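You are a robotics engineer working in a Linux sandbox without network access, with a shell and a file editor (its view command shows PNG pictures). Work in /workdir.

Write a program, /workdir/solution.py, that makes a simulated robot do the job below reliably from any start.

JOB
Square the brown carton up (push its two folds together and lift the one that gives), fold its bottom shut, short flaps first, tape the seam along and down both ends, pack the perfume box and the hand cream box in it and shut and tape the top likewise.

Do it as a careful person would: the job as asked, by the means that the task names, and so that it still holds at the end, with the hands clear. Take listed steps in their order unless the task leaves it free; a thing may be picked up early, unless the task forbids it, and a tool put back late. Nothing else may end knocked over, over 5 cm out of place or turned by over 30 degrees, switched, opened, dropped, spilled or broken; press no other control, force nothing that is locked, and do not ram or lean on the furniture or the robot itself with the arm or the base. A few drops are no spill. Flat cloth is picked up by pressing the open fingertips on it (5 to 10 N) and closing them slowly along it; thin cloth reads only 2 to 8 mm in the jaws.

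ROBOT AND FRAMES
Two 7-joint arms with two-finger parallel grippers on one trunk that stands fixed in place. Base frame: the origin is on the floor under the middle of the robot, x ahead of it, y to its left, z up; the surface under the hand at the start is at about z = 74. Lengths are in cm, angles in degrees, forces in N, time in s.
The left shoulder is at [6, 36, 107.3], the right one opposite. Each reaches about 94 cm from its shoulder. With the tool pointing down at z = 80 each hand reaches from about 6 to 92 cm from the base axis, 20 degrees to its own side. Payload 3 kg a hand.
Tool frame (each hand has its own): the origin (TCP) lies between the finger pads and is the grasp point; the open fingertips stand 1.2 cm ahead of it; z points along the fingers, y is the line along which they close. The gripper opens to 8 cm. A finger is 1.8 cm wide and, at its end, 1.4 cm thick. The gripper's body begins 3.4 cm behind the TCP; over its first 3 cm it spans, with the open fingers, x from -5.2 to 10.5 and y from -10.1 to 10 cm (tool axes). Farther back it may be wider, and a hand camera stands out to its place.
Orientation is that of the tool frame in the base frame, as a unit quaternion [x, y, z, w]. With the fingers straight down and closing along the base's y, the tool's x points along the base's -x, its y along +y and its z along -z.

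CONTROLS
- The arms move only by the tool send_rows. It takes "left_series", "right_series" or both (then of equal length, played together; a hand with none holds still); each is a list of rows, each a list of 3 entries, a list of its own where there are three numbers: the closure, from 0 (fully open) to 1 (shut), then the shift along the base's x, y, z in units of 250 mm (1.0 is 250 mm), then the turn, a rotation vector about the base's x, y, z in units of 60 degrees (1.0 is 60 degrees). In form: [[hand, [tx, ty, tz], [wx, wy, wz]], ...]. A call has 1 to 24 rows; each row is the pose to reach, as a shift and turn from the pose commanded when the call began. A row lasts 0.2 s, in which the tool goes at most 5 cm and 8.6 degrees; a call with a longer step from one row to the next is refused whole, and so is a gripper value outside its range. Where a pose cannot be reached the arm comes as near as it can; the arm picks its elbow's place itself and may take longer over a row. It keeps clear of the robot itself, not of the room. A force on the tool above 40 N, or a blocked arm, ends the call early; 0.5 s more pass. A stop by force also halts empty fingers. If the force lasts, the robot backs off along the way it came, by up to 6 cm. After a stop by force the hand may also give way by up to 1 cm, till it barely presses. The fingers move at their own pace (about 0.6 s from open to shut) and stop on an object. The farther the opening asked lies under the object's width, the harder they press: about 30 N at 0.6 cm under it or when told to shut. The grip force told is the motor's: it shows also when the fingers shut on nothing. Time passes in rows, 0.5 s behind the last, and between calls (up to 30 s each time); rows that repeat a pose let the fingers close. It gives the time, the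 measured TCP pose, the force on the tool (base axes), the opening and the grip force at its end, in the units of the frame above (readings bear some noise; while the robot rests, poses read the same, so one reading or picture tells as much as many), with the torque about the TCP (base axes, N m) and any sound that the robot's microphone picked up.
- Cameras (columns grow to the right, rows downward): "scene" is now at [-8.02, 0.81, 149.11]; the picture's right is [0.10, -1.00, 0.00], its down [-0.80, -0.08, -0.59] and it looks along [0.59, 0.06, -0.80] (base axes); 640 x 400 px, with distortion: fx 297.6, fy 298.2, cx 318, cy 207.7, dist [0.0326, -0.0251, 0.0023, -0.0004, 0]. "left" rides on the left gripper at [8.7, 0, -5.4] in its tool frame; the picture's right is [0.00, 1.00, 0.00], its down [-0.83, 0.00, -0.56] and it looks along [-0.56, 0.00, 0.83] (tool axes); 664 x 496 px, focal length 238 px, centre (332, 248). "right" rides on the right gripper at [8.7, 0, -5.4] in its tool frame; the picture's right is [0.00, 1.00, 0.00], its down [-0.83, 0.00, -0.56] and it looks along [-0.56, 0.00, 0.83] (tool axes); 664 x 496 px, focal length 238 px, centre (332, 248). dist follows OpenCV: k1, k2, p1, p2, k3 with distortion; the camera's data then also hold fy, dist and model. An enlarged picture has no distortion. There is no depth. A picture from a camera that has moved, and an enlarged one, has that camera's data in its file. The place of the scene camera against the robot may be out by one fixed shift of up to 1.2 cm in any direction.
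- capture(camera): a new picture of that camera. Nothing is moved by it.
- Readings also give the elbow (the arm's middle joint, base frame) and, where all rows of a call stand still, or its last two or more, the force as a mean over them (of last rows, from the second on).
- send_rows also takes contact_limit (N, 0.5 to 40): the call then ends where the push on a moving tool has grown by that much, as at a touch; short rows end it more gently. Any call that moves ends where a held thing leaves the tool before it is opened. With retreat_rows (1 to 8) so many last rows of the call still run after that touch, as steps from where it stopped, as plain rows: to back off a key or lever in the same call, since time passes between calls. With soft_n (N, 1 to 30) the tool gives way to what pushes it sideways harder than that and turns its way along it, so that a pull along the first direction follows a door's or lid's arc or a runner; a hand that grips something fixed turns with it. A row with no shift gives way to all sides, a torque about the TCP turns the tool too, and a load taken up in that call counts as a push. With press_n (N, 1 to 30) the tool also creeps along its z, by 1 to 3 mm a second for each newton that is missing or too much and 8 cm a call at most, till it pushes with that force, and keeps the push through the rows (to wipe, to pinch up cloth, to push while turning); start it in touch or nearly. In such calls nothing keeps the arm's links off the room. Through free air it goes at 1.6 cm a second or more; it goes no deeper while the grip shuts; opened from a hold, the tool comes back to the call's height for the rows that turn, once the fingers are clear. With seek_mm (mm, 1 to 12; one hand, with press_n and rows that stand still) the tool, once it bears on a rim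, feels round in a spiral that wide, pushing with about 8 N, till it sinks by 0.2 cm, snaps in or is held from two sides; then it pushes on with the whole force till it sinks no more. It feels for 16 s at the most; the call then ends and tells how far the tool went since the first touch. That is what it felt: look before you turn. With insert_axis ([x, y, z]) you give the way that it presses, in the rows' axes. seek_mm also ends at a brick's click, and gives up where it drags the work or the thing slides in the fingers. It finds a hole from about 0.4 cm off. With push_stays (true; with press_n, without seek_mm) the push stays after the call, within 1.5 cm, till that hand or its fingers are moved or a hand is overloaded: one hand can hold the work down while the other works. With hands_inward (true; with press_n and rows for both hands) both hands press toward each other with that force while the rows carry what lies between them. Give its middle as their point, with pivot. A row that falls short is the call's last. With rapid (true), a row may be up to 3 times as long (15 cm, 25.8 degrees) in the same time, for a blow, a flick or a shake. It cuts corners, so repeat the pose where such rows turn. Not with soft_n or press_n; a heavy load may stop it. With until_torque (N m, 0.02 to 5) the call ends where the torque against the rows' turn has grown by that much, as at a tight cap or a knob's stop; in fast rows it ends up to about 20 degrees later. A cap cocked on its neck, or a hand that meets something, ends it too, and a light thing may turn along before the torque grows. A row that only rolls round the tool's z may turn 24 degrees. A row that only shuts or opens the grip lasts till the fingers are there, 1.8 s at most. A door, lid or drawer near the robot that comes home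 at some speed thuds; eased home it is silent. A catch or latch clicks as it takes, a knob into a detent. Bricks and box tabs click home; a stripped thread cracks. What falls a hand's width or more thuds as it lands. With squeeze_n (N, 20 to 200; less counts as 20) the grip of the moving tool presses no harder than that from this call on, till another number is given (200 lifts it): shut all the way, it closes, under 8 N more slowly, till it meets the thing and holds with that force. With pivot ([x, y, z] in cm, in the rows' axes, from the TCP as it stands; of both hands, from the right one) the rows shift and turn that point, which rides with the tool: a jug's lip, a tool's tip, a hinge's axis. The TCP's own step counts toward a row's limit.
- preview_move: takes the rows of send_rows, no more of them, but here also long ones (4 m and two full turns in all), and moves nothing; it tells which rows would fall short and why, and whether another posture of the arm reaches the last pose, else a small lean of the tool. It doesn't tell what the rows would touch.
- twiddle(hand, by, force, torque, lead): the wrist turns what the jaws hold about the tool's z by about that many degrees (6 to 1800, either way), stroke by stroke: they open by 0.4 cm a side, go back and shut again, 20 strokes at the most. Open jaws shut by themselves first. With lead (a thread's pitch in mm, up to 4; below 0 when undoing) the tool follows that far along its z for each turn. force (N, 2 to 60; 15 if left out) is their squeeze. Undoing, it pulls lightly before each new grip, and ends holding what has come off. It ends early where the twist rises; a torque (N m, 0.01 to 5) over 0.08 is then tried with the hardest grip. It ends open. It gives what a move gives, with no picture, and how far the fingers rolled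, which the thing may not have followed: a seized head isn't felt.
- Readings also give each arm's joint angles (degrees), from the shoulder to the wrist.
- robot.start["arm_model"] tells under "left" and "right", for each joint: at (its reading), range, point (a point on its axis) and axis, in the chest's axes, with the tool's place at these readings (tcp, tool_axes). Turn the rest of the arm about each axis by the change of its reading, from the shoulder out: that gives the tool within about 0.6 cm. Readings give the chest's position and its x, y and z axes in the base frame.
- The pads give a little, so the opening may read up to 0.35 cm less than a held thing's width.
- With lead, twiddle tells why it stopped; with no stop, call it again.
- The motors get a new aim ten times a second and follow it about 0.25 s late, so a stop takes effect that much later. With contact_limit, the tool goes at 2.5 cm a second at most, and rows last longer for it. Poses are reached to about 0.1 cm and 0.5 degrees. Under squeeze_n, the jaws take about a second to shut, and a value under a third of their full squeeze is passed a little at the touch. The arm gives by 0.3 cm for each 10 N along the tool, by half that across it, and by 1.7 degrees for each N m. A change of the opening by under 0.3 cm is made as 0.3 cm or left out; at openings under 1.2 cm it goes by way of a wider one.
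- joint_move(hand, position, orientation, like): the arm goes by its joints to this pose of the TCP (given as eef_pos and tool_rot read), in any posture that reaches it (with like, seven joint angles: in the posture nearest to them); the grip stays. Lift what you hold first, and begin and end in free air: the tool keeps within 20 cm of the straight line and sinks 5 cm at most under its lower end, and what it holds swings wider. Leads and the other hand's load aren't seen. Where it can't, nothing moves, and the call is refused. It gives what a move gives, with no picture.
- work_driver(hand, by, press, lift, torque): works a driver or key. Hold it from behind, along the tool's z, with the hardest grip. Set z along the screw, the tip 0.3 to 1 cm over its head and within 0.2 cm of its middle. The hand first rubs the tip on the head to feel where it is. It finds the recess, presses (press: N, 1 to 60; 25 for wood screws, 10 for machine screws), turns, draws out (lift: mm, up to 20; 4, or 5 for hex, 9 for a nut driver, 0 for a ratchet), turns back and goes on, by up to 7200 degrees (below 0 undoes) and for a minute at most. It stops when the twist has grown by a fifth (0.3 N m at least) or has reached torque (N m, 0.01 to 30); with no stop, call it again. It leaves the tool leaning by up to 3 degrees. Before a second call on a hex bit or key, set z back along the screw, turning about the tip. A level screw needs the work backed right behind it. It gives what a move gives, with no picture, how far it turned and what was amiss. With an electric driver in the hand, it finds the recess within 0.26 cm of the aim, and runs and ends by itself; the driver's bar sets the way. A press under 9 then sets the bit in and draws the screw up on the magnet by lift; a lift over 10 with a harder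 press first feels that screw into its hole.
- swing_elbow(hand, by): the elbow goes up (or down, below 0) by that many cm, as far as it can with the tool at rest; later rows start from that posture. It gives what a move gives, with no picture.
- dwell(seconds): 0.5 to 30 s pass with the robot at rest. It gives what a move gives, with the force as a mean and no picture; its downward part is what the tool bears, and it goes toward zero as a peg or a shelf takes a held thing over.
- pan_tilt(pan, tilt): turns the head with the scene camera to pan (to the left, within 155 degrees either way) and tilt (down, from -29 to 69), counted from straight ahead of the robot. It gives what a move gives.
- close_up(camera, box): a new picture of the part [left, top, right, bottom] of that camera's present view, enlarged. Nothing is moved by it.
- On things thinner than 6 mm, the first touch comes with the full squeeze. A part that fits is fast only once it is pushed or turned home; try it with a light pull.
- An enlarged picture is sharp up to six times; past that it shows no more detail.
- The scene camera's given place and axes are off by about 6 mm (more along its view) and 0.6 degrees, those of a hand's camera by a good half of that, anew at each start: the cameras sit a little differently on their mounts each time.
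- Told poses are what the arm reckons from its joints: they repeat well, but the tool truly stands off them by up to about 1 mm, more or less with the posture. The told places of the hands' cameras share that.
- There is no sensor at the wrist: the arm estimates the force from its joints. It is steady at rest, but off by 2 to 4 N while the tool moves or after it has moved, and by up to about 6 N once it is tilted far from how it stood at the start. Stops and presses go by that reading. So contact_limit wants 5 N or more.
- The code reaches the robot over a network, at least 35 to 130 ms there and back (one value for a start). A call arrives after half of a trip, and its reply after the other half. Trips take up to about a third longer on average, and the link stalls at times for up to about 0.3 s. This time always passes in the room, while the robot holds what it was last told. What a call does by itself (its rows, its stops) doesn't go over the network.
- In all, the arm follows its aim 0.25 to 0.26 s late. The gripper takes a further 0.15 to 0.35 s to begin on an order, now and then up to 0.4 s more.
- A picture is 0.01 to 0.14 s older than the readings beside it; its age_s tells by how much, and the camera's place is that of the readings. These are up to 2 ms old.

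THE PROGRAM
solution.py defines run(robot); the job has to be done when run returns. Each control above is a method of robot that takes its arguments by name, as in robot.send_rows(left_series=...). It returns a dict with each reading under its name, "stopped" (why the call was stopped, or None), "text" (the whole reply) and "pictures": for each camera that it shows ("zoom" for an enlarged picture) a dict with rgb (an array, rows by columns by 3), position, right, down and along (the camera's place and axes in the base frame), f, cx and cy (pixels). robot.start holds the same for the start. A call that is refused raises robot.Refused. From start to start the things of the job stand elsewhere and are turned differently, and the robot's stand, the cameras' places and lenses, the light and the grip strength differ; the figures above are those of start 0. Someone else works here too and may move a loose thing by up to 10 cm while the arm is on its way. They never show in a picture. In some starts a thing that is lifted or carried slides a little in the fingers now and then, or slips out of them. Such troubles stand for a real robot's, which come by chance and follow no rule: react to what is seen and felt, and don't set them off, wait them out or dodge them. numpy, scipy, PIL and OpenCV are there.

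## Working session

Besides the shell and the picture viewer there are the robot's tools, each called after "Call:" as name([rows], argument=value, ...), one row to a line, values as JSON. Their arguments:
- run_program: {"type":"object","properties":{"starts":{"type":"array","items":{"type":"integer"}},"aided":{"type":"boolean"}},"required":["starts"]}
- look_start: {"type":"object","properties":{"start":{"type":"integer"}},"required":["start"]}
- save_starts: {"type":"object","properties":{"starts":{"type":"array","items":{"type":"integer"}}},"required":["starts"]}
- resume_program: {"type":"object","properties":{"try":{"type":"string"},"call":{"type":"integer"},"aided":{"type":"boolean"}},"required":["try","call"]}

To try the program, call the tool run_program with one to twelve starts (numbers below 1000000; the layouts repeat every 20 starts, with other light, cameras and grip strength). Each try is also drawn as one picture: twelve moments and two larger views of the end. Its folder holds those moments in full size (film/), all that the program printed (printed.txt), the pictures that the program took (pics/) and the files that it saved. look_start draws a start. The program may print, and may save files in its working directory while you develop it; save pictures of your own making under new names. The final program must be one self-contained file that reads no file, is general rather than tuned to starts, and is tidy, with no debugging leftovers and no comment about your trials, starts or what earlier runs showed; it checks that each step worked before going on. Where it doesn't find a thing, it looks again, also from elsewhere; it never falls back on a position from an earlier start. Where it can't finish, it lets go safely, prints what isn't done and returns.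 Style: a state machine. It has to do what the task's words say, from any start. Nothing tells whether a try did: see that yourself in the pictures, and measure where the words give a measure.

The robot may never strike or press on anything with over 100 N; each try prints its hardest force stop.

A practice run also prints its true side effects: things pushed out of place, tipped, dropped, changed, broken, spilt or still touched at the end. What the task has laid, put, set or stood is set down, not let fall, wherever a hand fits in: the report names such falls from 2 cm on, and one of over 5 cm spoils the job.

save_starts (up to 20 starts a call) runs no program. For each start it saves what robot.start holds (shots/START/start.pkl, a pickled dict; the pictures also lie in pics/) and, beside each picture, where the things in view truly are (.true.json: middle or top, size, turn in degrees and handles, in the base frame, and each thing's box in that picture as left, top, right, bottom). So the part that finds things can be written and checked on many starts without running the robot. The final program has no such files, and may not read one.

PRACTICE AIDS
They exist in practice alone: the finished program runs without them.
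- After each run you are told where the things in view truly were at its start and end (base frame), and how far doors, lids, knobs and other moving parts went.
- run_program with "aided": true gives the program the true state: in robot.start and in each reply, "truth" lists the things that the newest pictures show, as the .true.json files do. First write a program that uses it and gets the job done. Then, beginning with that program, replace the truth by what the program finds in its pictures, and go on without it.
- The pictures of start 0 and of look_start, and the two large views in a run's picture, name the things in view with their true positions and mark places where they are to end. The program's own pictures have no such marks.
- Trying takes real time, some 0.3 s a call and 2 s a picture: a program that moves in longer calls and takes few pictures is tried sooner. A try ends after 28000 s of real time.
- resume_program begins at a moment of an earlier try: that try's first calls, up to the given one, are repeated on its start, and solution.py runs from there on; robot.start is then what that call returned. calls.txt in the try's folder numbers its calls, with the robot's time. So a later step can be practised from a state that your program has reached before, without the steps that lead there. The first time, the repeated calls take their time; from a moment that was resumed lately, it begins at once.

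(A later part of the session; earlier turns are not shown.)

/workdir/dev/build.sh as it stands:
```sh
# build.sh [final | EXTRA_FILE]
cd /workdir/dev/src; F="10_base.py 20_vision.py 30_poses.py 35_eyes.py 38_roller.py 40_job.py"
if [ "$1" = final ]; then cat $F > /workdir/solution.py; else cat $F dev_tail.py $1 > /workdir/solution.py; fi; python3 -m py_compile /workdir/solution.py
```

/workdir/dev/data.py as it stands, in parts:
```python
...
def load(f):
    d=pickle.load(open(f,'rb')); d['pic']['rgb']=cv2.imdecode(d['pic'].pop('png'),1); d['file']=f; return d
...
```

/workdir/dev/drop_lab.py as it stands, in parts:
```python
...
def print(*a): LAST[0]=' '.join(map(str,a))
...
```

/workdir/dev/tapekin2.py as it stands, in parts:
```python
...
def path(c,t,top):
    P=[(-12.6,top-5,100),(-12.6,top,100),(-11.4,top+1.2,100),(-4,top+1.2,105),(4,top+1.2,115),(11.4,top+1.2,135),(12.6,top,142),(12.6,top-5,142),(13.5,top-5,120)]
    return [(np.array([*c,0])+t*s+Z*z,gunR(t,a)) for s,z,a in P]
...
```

```bash
cd /workdir && ls runs/129_start415/film; sed -n 1071,1181p solution.py
```

```text
00_0s.png
01_29s.png
02_68s.png
03_106s.png
04_134s.png
05_194s.png
06_247s.png
07_343s.png
08_428s.png
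09_533s.png
10_739s.png
11_807s.png
class Roller:
    """Leads the gun's roller round the carton.

    A way is (along the seam from its middle, height over the top, angle of the gun's nose).
    On the walls a hard push levers the jaws apart, so they act as a spring: there the roller
    is sent ever deeper into the wall to keep its push up.
    """

    NEAR = HALF_LENGTH + GUN_ROLLER_RADIUS
    FAR = -NEAR
    TOP = GUN_ROLLER_RADIUS

    def __init__(self, arms, carton, top):
        self.arms, self.carton, self.top = arms, carton, top
        self.slide = 0.0        # how much farther the gun stands out of the hand than planned
        self.wall = self.NEAR   # where the near wall is felt

    def pose(self, along, height, angle):
        pose = roller_pose(self.carton, along, self.top + height, angle)
        return pose.by(self.slide * pose.R[:, 0])

    def roll(self, *ways, step=0.5):
        self.arms.move('right', [self.pose(*way) for way in ways], step=step, hold=2)

    def lag(self):
        """How far the roller is held back from its aim, along the seam."""
        return (roller_place(self.arms.pose('right')) - roller_place(self.arms.aim['right'])) @ self.carton.along

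    def go_behind(self):
        """Carry the gun round the carton's far corner and behind its far wall, well over the table."""
        def beside(along, across):
            return self.pose(self.FAR - along, TABLE + 11 - self.top, 100).by(across * self.carton.across)
        self.arms.move('right', [beside(-1.5, 15), beside(0, 12.5), beside(1.6, 10.5), beside(2.2, 0)])

    def feel(self, level, reach, step):
        """Lower the roller toward a level face. If it stops, that tells how far the gun has slid in the fingers."""
        met = self.arms.touch('right', -Z, reach, step)
        if met:
            self.slide = roller_place(self.arms.pose('right'))[2] - level - GUN_ROLLER_RADIUS
        return met

    def check_grip(self):
        """Held as planned, the roller gets to just over the table without meeting it."""
        self.roll((self.FAR - 1.3, TABLE + 11 - self.top, 90))
        if self.feel(TABLE, 9.4, 0.2) and self.slide > 1:
            raise Trouble('the tape gun has slid in the fingers')

    def climb_far_wall(self):
        """The gun stays upright, or its frame would meet the top edge. Prying the jaws briskly adds to the push."""
        far = self.FAR
        self.roll((far - 1, -8.1, 90))
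        free = self.lag()
        self.roll((far + 0.6, -8.1, 86), (far + 1.4, -8.1, 86))
        if free - self.lag() < 0.2:
            raise Trouble('the roller did not meet the far wall')
        self.roll((far + 1.5, -7.0, 86), (far + 3.8, -1.8, 86), step=1.5)
        self.roll((far + 2.2, -0.5, 90), (far + 1.3, 1.0, 94), (far + 1.0, 2.8, 98), (far + 3.2, 2.8, 98))

    def start_seam(self):
        if not self.feel(self.top, 2.7, 0.08):
            raise Trouble('the roller did not meet the seam')
        self.roll((self.FAR + 3.2, self.TOP - 0.12, 98), (-5, self.TOP - 0.12, 98))
        if self.lag() < -0.6:
            raise Trouble('the roller is caught on the seam')

    def finish_seam(self):
        self.roll((0, self.TOP - 0.17, 108), (5, self.TOP - 0.25, 120), (9, self.TOP - 0.3, 130), step=1)

    def descend_near_wall(self):
        near, top = self.NEAR, self.TOP
        self.roll((near - 1.6, top - 0.3, 140), (near - 0.8, top - 0.25, 145), (near + 0.6, top - 0.5, 150),
                  (near + 1.5, -0.5, 155), (near + 1.5, -1.7, 158))
        free, opening = self.lag(), self.arms.opening('right')
        for self.wall in np.arange(near + 0.5, near - 2, -0.25):
            self.roll((self.wall, -1.7, 158), step=0.25)
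            if self.lag() - free > 0.24 or self.arms.opening('right') - opening > 0.06:
                return self.roll((self.wall - 0.35, -5.5, 158), step=0.4)
        raise Trouble('the roller did not meet the near wall')

    def cut(self):
        """Tilt the gun until its blade meets the wall and the tape snaps.

        If the gun has sagged in the fingers, its roll meets the top edge first; so the later tilts are made higher up.
        """
        self.arms.heard('snap')
        tilts = ((0.7, -5.5, 146), (0.85, -5.5, 139), (0.9, -5.5, 134), (1.2, -4.0, 134),
                 (1.3, -3.7, 130), (1.4, -3.4, 126), (2.0, -3.1, 132), (2.1, -3.1, 126))
        for deeper, height, angle in tilts:
            self.roll((self.wall - deeper, height, angle))
            if self.arms.heard('snap'):
                break
        else:
            print('the cut was not heard')
        self.roll((self.NEAR + 2.5, -5.5, 125), step=1)

    def go_aside(self):
        pose = self.pose(self.NEAR + 2.5, -5.5, 125).by(12 * self.carton.across)
        self.arms.move('right', [pose, pose.by(4 * (self.carton.across - self.carton.along))])

    def withdraw(self):
        """Bring the gun out to the carton's right side from wherever its work was broken off."""
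        pose, carton = self.arms.aim['right'], self.carton
        along, across, height = (roller_place(pose) - carton.at(z=self.top)) @ turn(Z, carton.yaw)
        if across < 12:
            free = pose.by(2 * carton.along + 1.5 * Z) if along > 9 else pose.up(max(0, 6.5 + self.slide - height))
            aside = free.by(max(0, -6 - along) * carton.along + (15 - across) * carton.across)
            self.arms.move('right', [free, aside], step=1.5)


# ---------------------------------------------------------------- the job
```

```bash
cd /workdir && sed -n 750,832p solution.py; sed -n 695,715p solution.py; grep -n "def tape" -A48 solution.py | sed -n 1,140p
```

```text
    return np.array([forearm.at(along, across, wrist[2] - depth)
                     for along, depth in ((9, 7), (16, 6), (24, 4)) for across in (-5, 0, 5)])


def outline(spot, half_along, half_across):
    steps = np.linspace(-1, 1, 13)
    rim = [(a, b) for a in steps for b in (-1, 1)] + [(a, b) for a in (-1, 1) for b in steps]
    return np.array([spot.at(a * half_along, b * half_across) for a, b in rim])


def furnish(leaflet, goods, gun):
    """The obstacles on the table, by name. The tray lies under the middle of the goods."""
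    first, second = goods.values()
    tray = Spot((first.x + second.x) / 2, (first.y + second.y) / 2, yaw_of(first.at() - second.at()))
    things = {name: [Obstacle(goods[name], np.array(size[:2]) / 2, 0, TRAY_FLOOR - TABLE + size[2])]
              for name, size in GOODS.items()}
    things['tray'] = [Obstacle(tray, np.array(TRAY_SIZE[:2]) / 2, 0, TRAY_SIZE[2] + 1.5)]
    things['leaflet'] = [Obstacle(leaflet.moved(8), (8, 21), 0, 26)] if leaflet else []
    things['gun'] = [Obstacle(gun.moved(*GUN_ROLL[:2]), (0, 0), GUN_ROLL_RADIUS, GUN_HEIGHT),
                     Obstacle(gun.moved(10.5, -3, -29), (4, 0), 2.2, GUN_HEIGHT),
                     Obstacle(gun.moved(-8.9, GUN_GRIP[1]), (6.4, 0), 1.2, 4.2)]
    return things


class Room(namedtuple('Room', 'edge things')):
    """The table's near edge and what stands on it; tells where there is room to work."""

    def round_carton(self, carton, stage, *without):
        """The room with the carton standing in it, and without the named things."""
        bounds = [(solid.min(0), solid.max(0)) for solid in carton_model(*stage)]
        parts = [Obstacle(carton.moved(*(low + high)[:2] / 2), (high - low)[:2] / 2, 0, high[2])
                 for low, high in bounds]
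        return Room(self.edge, {**self.things, **dict.fromkeys(without, []), 'carton': parts})

    def clearance(self, points):
        """The least distance of these points (..., n, 3) from anything on the table."""
        least = np.inf
        for spot, half, radius, height in itertools.chain(*self.things.values()):
            local = (points - spot.at()) @ np.column_stack([spot.along, spot.across])
            beside = np.linalg.norm(np.maximum(np.abs(local) - half, 0), axis=-1) - radius
            above = points[..., 2] - TABLE - height
            distance = np.where(np.maximum(beside, above) < 0, np.maximum(beside, above),
                                np.hypot(np.maximum(beside, 0), np.maximum(above, 0)))
            least = np.minimum(least, distance.min(-1))
        return least

    def roomiest(self, points, wish, xs, ys, enough=2.5, pull=0.05):
        """The place for points (given round the origin) that has room and lies near the wished one."""
        grid = np.array([[x, y, 0] for x in xs for y in ys], float)
        room = np.minimum(self.clearance(grid[:, None] + points), enough)
        return grid[np.argmax(room - pull * np.linalg.norm(grid[:, :2] - wish[:2], axis=1)), :2]

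    def station(self):
        """Where the carton stands while it is closed, turned over and packed."""
        x = max(55.5, self.edge + 11)
        line = Spot(0, 0, FOLD_YAW)
        poses = [STAND_UP.pose(hand, line, line, 1, gap, 0) for hand in HANDS for gap in (0, 2.5)]
        poses += [short_flap_pose(hand, line, TABLE + SHUT_END, 160) for hand in HANDS]
        poses += [ONTO_BOTTOM.pose(hand, Spot(0, 0, 273), Spot(0, 0, 285), share, gap, 0)
                  for hand in HANDS for share in (0, 1) for gap in (0, 2.5)]
        points = np.vstack([points_of(poses)] + [outline(Spot(0, 0, yaw), HALF_LENGTH + 1, HALF_WIDTH + 1)
                                                 for yaw in (195, 220, 245)])
        return Spot(*self.roomiest(points, (x, -13), [x], np.arange(-15, -8.9)), FOLD_YAW)

    def squaring_points(self, flat):
        tube = flat.moved(fold_slide(90) + 1 - WIDTH / 2)
        poses = [opening_pose(hand, flat, *way) for hand in HANDS for way in ((2, -FOLD_GAP), (84, 0))]
        poses += [STAND_UP.pose(hand, tube, tube, 0, gap, 0) for hand in HANDS for gap in (0, 3)]
        return np.vstack([points_of(poses), outline(flat, FLAT_HALF, OPEN_END)])

    def squaring_spot(self, station):
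        """Where the flat carton should lie so that the hands can open it and pick it up."""
        xs, ys = np.arange(max(self.edge + 9, 43), max(self.edge + 14, 65)), np.arange(-25, -3.9)
        spots = [Spot(*self.roomiest(self.squaring_points(Spot(0, 0, yaw)), station, xs, ys), yaw)
                 for yaw in (250, 260, 270, 280)]
        return max(spots, key=lambda spot: min(self.clearance(self.squaring_points(spot)), 2.5)
                   - 0.05 * spot.distance(station) - 0.02 * abs(spot.yaw - 268))

    def drag_path(self, start, goal):
        """Spots through which the flat carton can be slid and turned to its goal."""
        count = max(2, math.ceil(abs(goal.yaw - start.yaw) / 10))
        path = [start]
        for share in np.arange(count) / count:
        return Pose(gun.at(end + along, -GUN_GRIP[1], TABLE + height), tool(gun.yaw, gun.yaw, lean))
    sinking = [pose((length + 2) * run, length * rise + 3.2 * run, 45 * rise ** 2)
               for run, rise, _ in map(heading, np.linspace(72, 0, 13))]
    return [pose(0, 2.7, 0), pose(9, length + 2.5, -15), pose(9, length + 2.5, 45)] + sinking


def gun_axes(spot, angle):
    """The gun's axes over the seam; angle is that of its nose below the way along the seam."""
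    c, s = math.cos(math.radians(angle)), math.sin(math.radians(angle))
    return np.column_stack([c * spot.along - s * Z, -s * spot.along - c * Z, spot.across])


def roller_pose(spot, along, z, angle):
    """The right hand's pose that puts the gun's roller at this place over the seam."""
    axes = gun_axes(spot, angle)
    return Pose(spot.at(along, 0, z) + axes @ (GUN_GRIP - GUN_ROLLER), axes @ tool(180))


def roller_place(pose):
    return pose.p + pose.R @ tool(180).T @ (GUN_ROLLER - GUN_GRIP)

1535:    def tape(self):
1536-        """Roll the tape up the far wall, along the seam and down the near wall, and cut it."""
1537-        roller = self.roller
1538-        self.expect(self.carton, long=90)
1539-        roller.go_behind()
1540-        self.press_flaps(7.5, 12, 7)
1541-        roller.check_grip()
1542-        roller.climb_far_wall()
1543-        roller.start_seam()
1544-        self.release_flaps()
1545-        roller.finish_seam()
1546-        self.press_flaps(-6, 0, 5)
1547-        roller.descend_near_wall()
1548-        roller.cut()
1549-        roller.go_aside()
1550-        return self.return_gun
1551-
1552-    def return_gun(self):
1553-        self.lay_gun_down()
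1554-        self.release_flaps()
1555-        if not self.eyes.from_hands(['right'], 'gun', gun_model(), self.gun_home).near(self.gun_home, 3.5, 20):
1556-            raise Trouble('the tape gun is not back in its place')
1557-        self.gun_away = False
1558-        return self.inspect
1559-
1560-    def lay_gun_down(self):
1561-        """Lay the gun in its place, or on the lay-by if it stands too far out of the hand for that."""
1562-        arms = self.arms
1563-        slide = gun_slide(self.eyes.take('right'), arms.pose('right'))
1564-        way = gun_lowering(self.layby, slide) if slide > 2.8 else gun_raising(self.gun_home)[::-1]
1565-        start, pose = way[0].up(2.5), arms.aim['right']
1566-        arms.move('right', [pose.at_height(max(pose.p[2], start.p[2])), start])
1567-        arms.move('right', [pose.up(1.5) for pose in way], step=2, contact_limit=15)
1568-        if arms.aim['right'].p[2] > TABLE + 9:
1569-            raise Trouble('the tape gun met the table too soon')
1570-        arms.touch('right', -Z, 2.5, step=0.15)
1571-        arms.grip('right', 0.2)
1572-        arms.move('right', [arms.aim['right'].up(9)])
1573-
1574-    def fetch_gun(self):
1575-        """Push a fallen gun over if it stands on edge, else slide it by its roll to its place or to be flipped."""
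1576-        roll, gun, _ = self.eyes.gun(self.solids)
1577-        model, room = gun_model(roll), self.room.round_carton(self.carton, self.stage, 'gun')
1578-        point = np.append(model[0].mean(0)[:2], model[0][:, 2].max())
1579-        goal = self.layby if roll else self.gun_home
1580-        self.gun_away = True
1581-        if roll % 180:
1582-            goals = [gun.moved(0, 9 * side) for side in (np.sign(roll), -np.sign(roll))]
1583-            goal = max(goals, key=lambda goal: min(room.clearance(np.vstack(placed(model, goal))), 1))
```

```bash
cd /workdir && python3 - <<'E'
import glob,os,json
al=sorted(glob.glob('runs/129_start415/pics/*.json'),key=lambda f:int(os.path.basename(f).split('_')[0]))
for f in al[130:175]:
    j=json.load(open(f))
    print(os.path.basename(f),[round(x,1) for x in j['position']],[round(x,2) for x in j['along']], j.get('time'))
E
```

```text
(no output)
```

View /workdir/runs/129_start415/film/06_247s.png

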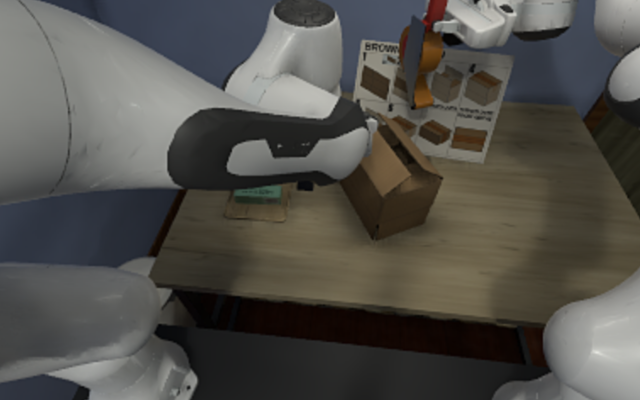

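```bash
cd /workdir && ls runs/129_start415/pics | sed -n 118,140p | tr '\n' ' '; cat dev/sum.sh; bash dev/build.sh; wc -l solution.py
```

```text
213_right.png 222_right.json 222_right.png 226_zoom.json 226_zoom.png 227_left.json 227_left.png 228_right.json 228_right.png 231_right.json 231_right.png 245_zoom.json 245_zoom.png 246_left.json 246_left.png 247_right.json 247_right.png 258_zoom.json 258_zoom.png 259_left.json 259_left.png 260_right.json 260_right.png #!/bin/bash
# sum.sh RUN : one short block per start
for d in /workdir/runs/$1_start*; do
python3 - $d <<'PY'
import sys,re,os
d=sys.argv[1]; L=open(d+'/log.txt').read().split('\n')
st=[l.split()[3] for l in L if l.startswith('STATE')]
ab=''.join({'place_flat':'p','square':'Q','stand_up':'U','fold_short_flaps':'s','fold_long_flaps':'l','take_gun':'g','tape':'T','return_gun':'r','turn_onto_end':'e','turn_onto_bottom':'b','open_top':'o','pack':'P','recover':'!','fetch_gun':'F','give_up':'X','report':'.','check_tape':'c','put_down':'V','set_carton':'C','check_box':'k'}.get(s,'') for s in st)
g=[re.search(r' g(\d+)',l).group(1) for l in L if l.startswith('    roll')]
errs=[tuple(map(float,m.groups())) for l in L if l.startswith('    carton') for m in [re.search(r'err\(al (\S+) ac (\S+) yaw (\S+)\)',l)] if m]
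print(os.path.basename(d),ab,'grip',g[:1],'shares',' '.join(l.split()[1] for l in L if l.startswith('    share')),'maxerr',[max(abs(e[i]) for e in errs) for i in range(3)] if errs else '', 'elbow',max(int(l.split()[-2]) for l in L if l.startswith('STATE')))
for l in L:
    if ('stopped' in l or 'thud' in l) and l.startswith('   #') or 'Traceback' in l: print('    ',l[:170])
PY
done
1842 solution.py
```

Call:
run_program(starts=[415], aided=false)

```text
start 415: the program ran to its end; ended at 765 s after 351 calls; force stops 1, the hardest at 40 N; side effects: none; picture: runs/130_start415/film.png
truly, at the start (base frame, cm): brown carton middle [49.0, 0.0, 74.2], turned 3.0 degrees; perfume box middle [65.0, 24.9, 76.4], turned 89.0 degrees; brown carton inside top [49.2, -4.2, 81.8], turned 3.0 degrees; hand cream box middle [53.0, 24.7, 76.2], turned 93.0 degrees; wooden tray middle [59.0, 24.8, 74.6], turned -179.0 degrees; brown carton front top flap middle [48.6, 8.7, 74.2], turned to 0.0 degrees (shut 90.0, open 0.0); brown carton left top flap middle [45.1, 8.1, 74.8], turned to 0.0 degrees (shut 90.0, open 0.0); brown carton back bottom flap middle [64.4, -7.9, 75.1], turned to 0.0 degrees (shut 90.0, open 0.0); brown carton front bottom flap middle [49.4, -8.6, 74.2], turned to 0.0 degrees (shut 90.0, open 0.0); brown carton left bottom flap middle [45.9, -8.4, 74.8], turned to 0.0 degrees (shut 90.0, open 0.0); brown carton back top flap middle [63.6, 9.4, 75.1], turned to 0.0 degrees (shut 90.0, open 0.0); carton leaflet middle [85.7, -20.1, 87.3], turned -97.0 degrees; brown carton back wall middle [64.0, 0.7, 75.1], turned to 178.0 degrees (shut 90.0, open 0.0); brown carton left wall middle [45.5, -0.1, 74.8], turned to 2.0 degrees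 (shut 90.0, open 0.0); red tape gun middle [44.9, -42.4, 76.9], turned -11.0 degrees
truly, at the end (base frame, cm): brown carton middle [52.3, -2.0, 79.0], turned 26.0 degrees; red tape gun middle [45.1, -42.6, 76.9], turned -12.0 degrees; wooden tray middle [59.0, 24.8, 74.6], turned -179.0 degrees; brown carton left top flap middle [49.0, -12.2, 83.2], turned to 93.4 degrees (shut 90.0, open 0.0); brown carton front top flap middle [54.0, -5.5, 83.8], turned to 90.5 degrees (shut 90.0, open 0.0); brown carton back top flap middle [57.3, -12.5, 83.8], turned to 90.5 degrees (shut 90.0, open 0.0); brown carton left wall middle [45.6, -13.8, 79.0], turned to 90.1 degrees (shut 90.0, open 0.0); brown carton back wall middle [59.0, -15.9, 79.0], turned to 89.9 degrees (shut 90.0, open 0.0)
truly, parts that move: brown carton front top flap turns from 90 (shut) to 0 (open) degrees: 0 at the start, -93.3 to 90.5 on the way, 90.5 at the end; brown carton left top flap turns from 90 (shut) to 0 (open) degrees: 0 at the start, 0 to 155.9 on the way, 93.4 at the end; brown carton back bottom flap turns from 90 (shut) to 0 (open) degrees: 0 at the start, 0 to 90.6 on the way, 90.1 at the end; brown carton front bottom flap turns from 90 (shut) to 0 (open) degrees: 0 at the start, 0 to 90.6 on the way, 90.1 at the end; brown carton left bottom flap turns from 90 (shut) to 0 (open) degrees: 0 at the start, 0 to 156 on the way, 90.6 at the end; brown carton back top flap turns from 90 (shut) to 0 (open) degrees: 0 at the start, -94.4 to 90.5 on the way, 90.5 at the end; brown carton back wall turns from 90 (shut) to 0 (open) degrees: 178 at the start, 45 to 178 on the way, 89.9 at the end; brown carton left wall turns from 90 (shut) to 0 (open) degrees: 2 at the start, 2 to 135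 on the way, 90.1 at the end
take_gun: stopped in row 5 (right hand): the held thing left the tool; the commanded pose is now the measured one
The carton is packed and taped.
```

```bash
cd /workdir && grep -n "stopped" runs/130_start415/log.txt | cut -c1-260; grep -n "def press_flaps" -A26 dev/final_127.py; sed -n 205,262p dev/final_127.py
cat > solution.py <<'E'
def run(robot):
    print(robot.start['text'])
    for cam in ('scene', 'right', 'left'):
        robot.capture(camera=cam)
E
```

```text
16:   #47 send_rows [] stopped in row 4 (left hand): the force on the tool passed its limit at 40 N (the readings are from after the stop); the commanded pose is now the measured one
145:   #277 send_rows [] stopped in row 5 (right hand): the held thing left the tool; the commanded pose is now the measured one
1494:    def press_flaps(self, along, lean, approach):
1495-        """The left hand comes down on both long flaps and keeps pressing."""
1496-        pose = holding_pose(self.carton, along, self.top, lean)
1497-        self.arms.closure['left'] = 0.0
1498-        self.arms.move('left', [pose.up(approach + 4).by(-16 * self.carton.across), pose.up(approach)])
1499-        self.arms.move('left', [pose.up(-0.1)], step=0.8)
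1500-        self.arms.move('left', [self.arms.aim['left']], hold=8, press_n=18, push_stays=True)
1501-
1502-    def release_flaps(self):
1503-        lifted = self.arms.aim['left'].up(5)
1504-        self.arms.move('left', [lifted, lifted.up(3).by(-22 * self.carton.across)], brace=True)
1505-
1506-    # ---- the tape gun
1507-
1508-    def on_handle(self):
1509-        return abs(self.arms.opening('right') - GUN_HANDLE) < 0.3
1510-
1511-    def grip_handle(self, squeeze):
1512-        self.arms.grip('right', 1.0, squeeze_n=squeeze)
1513-        if not self.on_handle():
1514-            self.arms.grip('right', 0.2)
1515-            raise Trouble('the fingers missed the handle of the tape gun')
1516-
1517-    def take_gun(self):
1518-        arms = self.arms
1519-        if not self.carton.near(self.taping_spot.moved(-1.5), 3, 7):
1520-            return self.set_carton
        return sound in sounds

    def play(self, paths, step=4.5, hold=0, jolts=0, **options):
        """Move the hands together through their lists of poses; True if a touch ended the move.

        So many jolts are forgiven: the move goes on from the row in which it was stopped.
        """
        rows = {hand: [self.aim[hand]] for hand in paths}
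        for poses in zip(*paths.values()):
            legs = {hand: Leg(hand, rows[hand][-1], pose) for hand, pose in zip(paths, poses)}
            count = max(leg.rows_needed(step) for leg in legs.values())
            for hand, leg in legs.items():
                rows[hand] += [leg.pose(k / count) for k in range(1, count + 1)]
        rows = {hand: poses[1:] + poses[-1:] * hold for hand, poses in rows.items()}
        while any(rows.values()):
            try:
                if self.send({hand: poses[:24] for hand, poses in rows.items()}, options):
                    return True
                played = 24
            except Jolt as jolt:
                row = re.search(r'row (\d+)', str(jolt))
                if not (jolts and row):
                    raise
                jolts, played = jolts - 1, int(row[1]) - 1
            rows = {hand: poses[played:] for hand, poses in rows.items()}
        return False

    def send(self, rows, options):
        series = {hand + '_series': [[float(self.closure[hand]), ((p - self.aim[hand].p) / 25).tolist(),
                                      (rotation_vector(R @ self.aim[hand].R.T) / 60).tolist()]
                                     for p, R in poses] for hand, poses in rows.items()}
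        stopped = self.call('send_rows', **series, **options)
        for hand in set(HANDS) - set(rows):
            self.sync(hand)
        if stopped:
            self.sync(*rows)
            if 'as much as was asked' in stopped:
                return True
            raise (Jolt if 'passed its limit' in stopped else Trouble)(stopped)
        for hand, poses in rows.items():
            self.aim[hand], pose = poses[-1], self.pose(hand)
            if 'press_n' in options:
                self.sync(hand)
            elif (np.linalg.norm(pose.p - poses[-1].p) > 1.6
                  or np.linalg.norm(rotation_vector(pose.R @ poses[-1].R.T)) > 5):
                self.sync(*rows)
                raise Trouble('the %s hand did not reach its pose' % hand)
        return False

    def move(self, hand, poses, brace=False, **options):
        """Move one hand; with brace the other keeps pushing as it does."""
        paths = {hand: poses}
        if brace:
            other = HANDS[hand == 'left']
            paths[other] = [self.aim[other]] * len(poses)
        return self.play(paths, **options)

    def both(self, pose_of, ways, **options):
```

Call:
resume_program(try="129_start415", call=113)

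```text
start 415: the program ran to its end; ended at 239 s after 3 calls; force stops 0; side effects: parcel back bottom is still touched; parcel front bottom is still touched; parcel gun is still touched; picture: runs/131_start415/film.png
truly, at the start (base frame, cm): brown carton middle [49.0, 0.0, 74.2], turned 3.0 degrees; perfume box middle [65.0, 24.9, 76.4], turned 89.0 degrees; brown carton inside top [49.2, -4.2, 81.8], turned 3.0 degrees; hand cream box middle [53.0, 24.7, 76.2], turned 93.0 degrees; wooden tray middle [59.0, 24.8, 74.6], turned -179.0 degrees; brown carton front top flap middle [48.6, 8.7, 74.2], turned to 0.0 degrees (shut 90.0, open 0.0); brown carton left top flap middle [45.1, 8.1, 74.8], turned to 0.0 degrees (shut 90.0, open 0.0); brown carton back bottom flap middle [64.4, -7.9, 75.1], turned to 0.0 degrees (shut 90.0, open 0.0); brown carton front bottom flap middle [49.4, -8.6, 74.2], turned to 0.0 degrees (shut 90.0, open 0.0); brown carton left bottom flap middle [45.9, -8.4, 74.8], turned to 0.0 degrees (shut 90.0, open 0.0); brown carton back top flap middle [63.6, 9.4, 75.1], turned to 0.0 degrees (shut 90.0, open 0.0); carton leaflet middle [85.7, -20.1, 87.3], turned -97.0 degrees; brown carton back wall middle [64.0, 0.7, 75.1], turned to 178.0 degrees (shut 90.0, open 0.0); brown carton left wall middle [45.5, -0.1, 74.8], turned to 2.0 degrees (shut 90.0, open 0.0); red tape gun middle [44.9, -42.4, 76.9], turned -11.0 degrees
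truly, at the end (base frame, cm): brown carton middle [52.5, -2.1, 86.4], turned -155.0 degrees; perfume box middle [65.0, 24.9, 76.4], turned 89.0 degrees; brown carton inside top [55.8, -9.1, 90.6], turned -155.0 degrees; hand cream box middle [53.0, 24.7, 76.2], turned 93.0 degrees; brown carton right bottom flap middle [49.3, -12.0, 90.5], turned to 94.3 degrees (shut 90.0, open 0.0); red tape gun middle [73.3, -0.9, 90.1], turned -73.0 degrees; brown carton right wall middle [45.9, -13.8, 86.4], turned to 92.0 degrees (shut 90.0, open 0.0); brown carton front bottom flap middle [54.1, -5.6, 91.5], turned to 85.1 degrees (shut 90.0, open 0.0); brown carton back bottom flap middle [57.9, -12.4, 91.6], turned to 84.8 degrees (shut 90.0, open 0.0); brown carton left wall middle [66.2, -4.2, 86.4], turned to 92.0 degrees (shut 90.0, open 0.0); brown carton left bottom flap middle [62.8, -5.9, 90.6], turned to 93.7 degrees (shut 90.0, open 0.0); brown carton back wall middle [59.6, -15.8, 86.4], turned to 88.0 degrees (shut 90.0, open 0.0); brown carton right top flap middle [45.9, -13.7, 78.2], turned to -0.0 degrees (shut 90.0, open 0.0); brown carton left top flap middle [66.1, -4.2, 78.2], turned to 0.4 degrees (shut 90.0, open 0.0); brown carton front top flap middle [52.5, -2.1, 77.8], turned to -0.4 degrees (shut 90.0, open 0.0); carton leaflet middle [86.1, -20.2, 87.3], turned -97.0 degrees
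truly, parts that move: brown carton front top flap turns from 90 (shut) to 0 (open) degrees: 0 at the start, -0.5 to 0.7 on the way, -0.4 at the end; brown carton left top flap turns from 90 (shut) to 0 (open) degrees: 0 at the start, 0 to 0.4 on the way, 0.4 at the end; brown carton back bottom flap turns from 90 (shut) to 0 (open) degrees: 0 at the start, 0 to 90.4 on the way, 84.8 at the end; brown carton front bottom flap turns from 90 (shut) to 0 (open) degrees: 0 at the start, 0 to 90.4 on the way, 85.1 at the end; brown carton left bottom flap turns from 90 (shut) to 0 (open) degrees: 0 at the start, 0 to 156.3 on the way, 93.7 at the end; brown carton back top flap turns from 90 (shut) to 0 (open) degrees: 0 at the start, -0.1 to 1.7 on the way, 1.7 at the end; brown carton back wall turns from 90 (shut) to 0 (open) degrees: 178 at the start, 45 to 178 on the way, 88 at the end; brown carton left wall turns from 90 (shut) to 0 (open) degrees: 2 at the start, 2 to 135 on the way, 92 at the end
time: 238.2
left_eef_pos: [49.26, -12.38, 93.1]
left_tool_rot: [0.002, 0.995, -0.002, 0.105]
left_wrist_force: [-1.3, 2.8, 8.2]
left_ft_torque: [0.04, 0.16, 0.1]
left_grip_width: 7.96
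left_gripper_force: 0.3
left_joint angles: [6.9, 33.1, 47.5, 108.1, -45.4, 48.8, 78.4]
left_elbow: [27.0, 27.31, 130.7]
right_eef_pos: [71.86, -1.67, 93.64]
right_tool_rot: [-0.38, -0.597, -0.379, 0.597]
right_wrist_force: [-0.4, 2.9, -1.9]
right_ft_torque: [-0.08, 0.01, 0.05]
right_grip_width: 2.2
right_gripper_force: 40.7
right_joint angles: [-1.8, 68.8, 23.8, 56.8, 62.1, 93.0, 59.0]
right_elbow: [38.27, -33.71, 111.69]
right joints allow a turn about the tool's z of: [60.0, -290.0]
the right wrist leant on something, up to 12 N
chest position: [-0.01, 0.0, 107.3]
chest axes: [[1.0, 0.0, 0.0001], [0.0, 1.0, -0.0001], [-0.0001, 0.0001, 1.0]]
head pan, tilt: [6.5, 50.5]
stops so far: 1
stopped in row 23 (right hand): the arm was blocked (hand on something outside); the commanded pose is now the measured one
```

```bash
cd /workdir && cp dev/final_127.py solution.py; grep -l "leant" runs/1[0-3]*/log.txt | head -30; grep -h "leant" runs/1[0-3]*/log.txt | cut -c1-200 | head -20; grep -n "taping_spot\|TAPE_YAW\|self.station" solution.py; sed -n 1,55p solution.py; sed -n 1182,1325p solution.py
```

```text
1196:        self.room = self.station = self.carton = self.views = None
1234:    def taping_spot(self):
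1236:        return self.station._replace(yaw=np.interp(self.station.x, [56, 65], [205, 189]))
1252:        self.station = self.room.station()
1321:        goal = room.squaring_spot(self.station)
1408:        goal = self.station._replace(yaw=np.interp(self.station.x, [53, 62], [FOLD_YAW, 262]))
1416:        self.tumble(ONTO_END, self.station._replace(yaw=183.0), 'on end', 90)
1420:        self.tumble(ONTO_BOTTOM, self.station._replace(yaw=195.0), 'upright', 90)
1440:        start, goal = self.carton, self.taping_spot
1487:        self.swivel_by_flaps(self.taping_spot)
1519:        if not self.carton.near(self.taping_spot.moved(-1.5), 3, 7):
1620:        self.swivel_by_flaps(self.station)
"""Erect the brown carton, tape its bottom, pack two boxes and tape its top.

Lengths are in cm and angles in degrees, all in the base frame. The job runs as a
state machine (class Job); every state looks at its result before the next begins.
"""
import itertools
import math
import re
from collections import Counter, namedtuple
from contextlib import suppress

import cv2
import numpy as np
from scipy.ndimage import minimum_filter
from scipy.spatial.transform import Rotation
from scipy.stats import theilslopes

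X, Y, Z = np.eye(3)
HANDS = ('left', 'right')
SIDE = {'left': -1, 'right': 1}
SHOULDER = {'left': np.array([6.0, 36.0, 107.3]), 'right': np.array([6.0, -36.0, 107.3])}
TABLE = 74.0

# The carton. Its creases lie on the inner faces of the card.
LENGTH, WIDTH, CARD, FLAP = 22.0, 15.0, 0.36, 7.55
LONG_WALL, SHORT_WALL = 9.6, 8.8
HALF_LENGTH, HALF_WIDTH = LENGTH / 2 + CARD, WIDTH / 2 + CARD
OPEN_END = LONG_WALL / 2 + FLAP     # from the middle of the walls to the flaps' free edges
SHUT_END = LONG_WALL / 2 + 0.2      # ... and to the outside of shut flaps
FLAT_HALF = (LENGTH + WIDTH) / 2
MIDDLE_HEIGHT = {'bottom up': OPEN_END, 'upright': SHUT_END}

# How the carton stands, and how far the short and the long flaps of its upper end lean inward.
# While it is flat or lying, short is the angle of its short walls.
Stage = namedtuple('Stage', 'stance short long')
FLAT = Stage('flat', 2, 0)
FOLDED, CREASED, SPREAD = 92, 50, -50

# The goods, in the order in which they are stacked, and the tray under them.
GOODS = {'perfume box': (11.5, 5.0, 3.8), 'hand cream box': (12.5, 4.2, 3.4)}
TRAY_SIZE, TRAY_FLOOR = (27.0, 17.0, 1.2), TABLE + 0.5

# The tape gun in its own frame: x toward the nose, z along the roll's axle.
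GUN_ROLL, GUN_ROLL_RADIUS = np.array([3.6, 0.8, 0.0]), 5.45
GUN_ROLLER, GUN_ROLLER_RADIUS = np.array([14.15, -5.05, 0.0]), 1.2
GUN_GRIP = np.array([-3.8, -1.6, 0.0])
GUN_HANDLE, GUN_HANDLE_X = 2.25, (-15.3, -2.5)
GUN_PLATE = [(-4.0, 2.5), (5.0, 2.8), (14.8, -4.0), (14.0, -6.0), (-4.0, -2.8)]
GUN_TAPE = [[(8.2, 3.7), (13.2, -4.3)], [(15.0, -4.2), (13.0, -2.4)]]
GUN_NOSE, GUN_HEIGHT = 15.35, 5.8

TIP, PAD = 1.1, 0.85                # the fingertip's edges lie at tool z = TIP, x = +-PAD
WRIST = 20.7                        # ... and the wrist joint this far behind the TCP


class Job:
    """The state machine. Each state is a method that returns the next state.

    A working state first names the stages in which it may leave the carton. Then inspect
    sees which of them it is in, and picks the state that follows from there.
    """

    VISITS = {'inspect': 99, 'place_flat': 10, 'recover': 10, 'pack': 6, 'take_gun': 7, 'tape': 7, 'fetch_gun': 20,
              'set_carton': 8, 'check_box': 10, 'check_tape': 12}
    PARTS = ['square the carton up', 'shut its bottom', 'tape its bottom', 'pack the perfume box',
             'pack the hand cream box', 'shut its top', 'tape its top']

    def __init__(self, robot):
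        self.arms, self.eyes = Arms(robot), Eyes(robot)
        self.room = self.station = self.carton = self.views = None
        self.stage, self.expected = FLAT, {}
        self.gun_home, self.gun_away, self.roller = None, False, None
        self.packed, self.box_is, self.box_home = [], 'outside', None
        self.done, self.visits, self.failures = set(), Counter(), 0

    def run(self):
        state = self.survey
        while state:
            state = self.step(state)

    def step(self, state):
        name = state.__name__
        self.visits[name, self.stage.stance] += 1
        if self.visits[name, self.stage.stance] > self.VISITS.get(name, 4):
            return self.give_up
        try:
            state, self.failures = state(), 0
        except (Trouble, self.arms.robot.Refused) as trouble:
            print('%s: %s' % (name, trouble))
            self.failures += 1
            state = self.recover if self.failures < 3 else self.put_down
        return state

    @property
    def middle(self):
        """The height of the middle of the walls."""
        return TABLE + MIDDLE_HEIGHT[self.stage.stance]

    @property
    def top(self):
        return self.middle + SHUT_END

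    @property
    def solids(self):
        return placed(carton_model(*self.stage), self.carton)

    @property
    def taping_spot(self):
        """Where the gun can follow the seam."""
        return self.station._replace(yaw=np.interp(self.station.x, [56, 65], [205, 189]))

    @property
    def layby(self):
        """Where the gun has room to be swung to its full length."""
        return Spot(self.gun_home.x - 4, -55, -90)

    def expect(self, spot, **change):
        self.expected[self.stage._replace(**change)] = spot

    # ---- looking and deciding

    def survey(self):
        self.arms.park()
        edge, leaflet, goods, self.gun_home, self.carton = self.eyes.survey()
        self.room = Room(edge, furnish(leaflet, goods, self.gun_home))
        self.station = self.room.station()
        self.expect(self.carton)
        return self.place_flat

    def inspect(self):
        self.arms.park()
        self.stage, seen, self.views = self.eyes.carton(self.expected)
        planned = self.expected[self.stage]
        seen = seen.facing(planned.yaw)
        self.carton = seen._replace(yaw=planned.yaw) if seen.near(planned, 3, 3.5) else seen
        self.expected = {self.stage: self.carton}
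        return self.decide()

    def decide(self):
        stance, short, long = self.stage
        if self.gun_away:
            return self.fetch_gun
        if stance == 'flat':
            return self.place_flat
        if stance == 'lying':
            return self.check_walls
        if stance == 'on end':
            return self.turn_onto_bottom
        if stance == 'upright' and len(self.packed) < len(GOODS):
            if long != SPREAD:
                return self.open_top
            return self.pack if self.box_is == 'outside' else self.check_box
        if long in (SPREAD, 0):
            return self.check_short_flaps if short else self.fold_short_flaps
        return self.check_tape

    def check_walls(self):
        angle, seen = wall_angle(self.views, self.carton)
        self.stage, self.carton = self.stage._replace(short=angle), seen._replace(yaw=self.carton.yaw)
        if angle < 82:
            return self.square
        self.done.add('square the carton up')
        return self.stand_up

    def check_short_flaps(self):
        """The long flaps jam on short flaps that stand up too far."""
        down = min(short_flap_angles(self.views[0], self.carton, self.middle - TABLE)) > 78
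        return self.fold_long_flaps if down else self.fold_short_flaps

    def check_tape(self):
        """Look at the seam and the near wall from the head, and at the far wall from the right hand."""
        if self.views[0].share('tape', seam_points(self.carton, self.top)) < 0.8:
            return self.take_gun
        end = 'bottom' if self.stage.stance == 'bottom up' else 'top'
        self.done.add('shut its ' + end)
        self.arms.closure['right'] = 0.0
        lookout = Pose(self.carton.at(-HALF_LENGTH - 4.5, 0, self.top + 5), tool(self.carton.yaw - 180))
        self.arms.move('right', [lookout.at_height(106), lookout])
        behind = self.eyes.take('right')
        self.arms.park('right')
        near = self.views[0].share('tape', tail_points(self.carton, self.top, 1))
        far = behind.share('tape', tail_points(by_far_edge(behind, self.carton, self.top), self.top, -1))
        if min(near, far) > 0.8:
            self.done.add('tape its ' + end)
        elif self.visits['return_gun', self.stage.stance] < 3:
            print('the tape on the %s does not reach down both ends' % end)
            return self.take_gun
        return self.turn_onto_end if end == 'bottom' else self.report

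    # ---- opening the flat carton

    def place_flat(self):
        """Press on the flat carton with both hands and slide it toward where it can be opened."""
        arms, room = self.arms, self.room
        goal = room.squaring_spot(self.station)
        flat = self.carton = self.carton.facing(goal.yaw, 360)
        if flat.near(goal, 2.5, 5) and room.clearance(room.squaring_points(flat)) > min(
                1.0, room.clearance(room.squaring_points(goal)) - 0.7):
            return self.square
```

```bash
cd /workdir && ls dev; cat dev/build.sh; ls dev/src; sed -n 720,752p solution.py; sed -n 526,541p solution.py
```

```text
a.png
abort_lab.py
b.png
box_lab.py
build.sh
build_truth.sh
carton_all.py
climb_lab.py
coll.py
cut_lab.py
data.py
dl.sh
drag_lab.py
drop_lab.py
ed.py
exp.sh
exp2.sh
farwall.py
final_114.py
final_124.py
final_127.py
grip_room.py
gun_all.py
gun_one.py
gun_test.py
held_lab.py
jab_lab.py
kin.py
last.sh
lay.pk
lay2.py
layouts.py
lg.sh
lib0.py
lint.py
m0.png
m1.png
margins.py
mk.sh
mont.py
moved.py
nl.sh
note_lab.py
once_lab.py
plate_lab.py
proof.py
rect.py
show3.py
slid_lab.py
slip_lab.py
span.py
square_lab.py
src
src_074
src_083
src_092
src_099
src_100
src_109
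src_114
src_124
src_127
src_aided
steps.py
sum.sh
survey.py
synth.pk
synth.py
synth2.py
t1.py
t10.py
t11.py
t12.py
t13.py
t14.py
t15.py
t2.py
t3.py
t4.py
t5.py
t6.py
t7.py
t8.py
t9.py
tails.py
tape_lab.py
tape_room.py
tapekin.py
tapekin2.py
tapekin3.py
toptail_lab.py
tp.sh
v.py
wall_lab.py
x.py
# build.sh [final | EXTRA_FILE]
cd /workdir/dev/src; F="10_base.py 20_vision.py 30_poses.py 35_eyes.py 38_roller.py 40_job.py"
if [ "$1" = final ]; then cat $F > /workdir/solution.py; else cat $F dev_tail.py $1 > /workdir/solution.py; fi; python3 -m py_compile /workdir/solution.py
10_base.py
20_vision.py
30_poses.py
35_eyes.py
38_roller.py
40_job.py
dev_tail.py
truth_eyes.py


# ---------------------------------------------------------------- room on the table

def hand_points():
    fingers = [[x, y, z] for x in (-0.9, 0.9) for y in (-1.6, 0, 1.6) for z in (TIP, -1.5)]
    body = [[x, y, z] for x in (-1.9, 1.9) for y in np.linspace(-10.1, 10.1, 7) for z in (-3.4, -7, -11)]
    blocks = [[x, y, z] for x in (-5.3, 7.3, 10.8) for y in (-2, 2) for z in (-4.8, -8.5)]
    wrist = [heading(a) * r + Z * z for a in range(0, 360, 45) for r, z in ((4.4, -11), (4.6, -16), (5.6, -21))]
    return np.array(fingers + body + blocks + wrist, float)


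HAND_POINTS = hand_points()
Obstacle = namedtuple('Obstacle', 'spot half radius height')


def points_of(poses):
    return np.vstack([HAND_POINTS @ R.T + p for p, R in poses])


def gripping_points(name, box):
    """What the open hand takes up round a box."""
    pose = box_pose(name, box)
    return np.vstack([points_of([pose]), block((-PAD, PAD), (-5.2, 5.2), [TIP]) @ pose.R.T + pose.p])


def forearm_points(hand, pose):
    """The underside of the forearm, which runs level from the wrist when the arm is stretched."""
    wrist = pose.p - WRIST * pose.R[:, 2]
    forearm = Spot(*wrist[:2], yaw_of(SHOULDER[hand] - wrist))
    return np.array([forearm.at(along, across, wrist[2] - depth)
                     for along, depth in ((9, 7), (16, 6), (24, 4)) for across in (-5, 0, 5)])



def leaflet_foot(view, top, edge):
    """The middle of the standing leaflet's front edge, facing away from the robot."""
    found = patches(view, 'paper', within=top & np.all(np.abs(PLAN - [edge + 52, -15, TABLE]) < [15, 38, 1], -1), gap=9)
    if not found:
        return None
    columns = np.flatnonzero(found[0].any(0))
    foot = PLAN[found[0].argmax(0)[columns], columns]
    foot = foot[len(foot) // 4:-len(foot) // 4]
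    slope, offset = theilslopes(foot[:, 0], foot[:, 1], method='joint')[:2]
    y = foot[:, 1].mean()
    return Spot(offset + slope * y, y, -math.degrees(math.atan(slope)))


def slot_contrast(view, flat):
```

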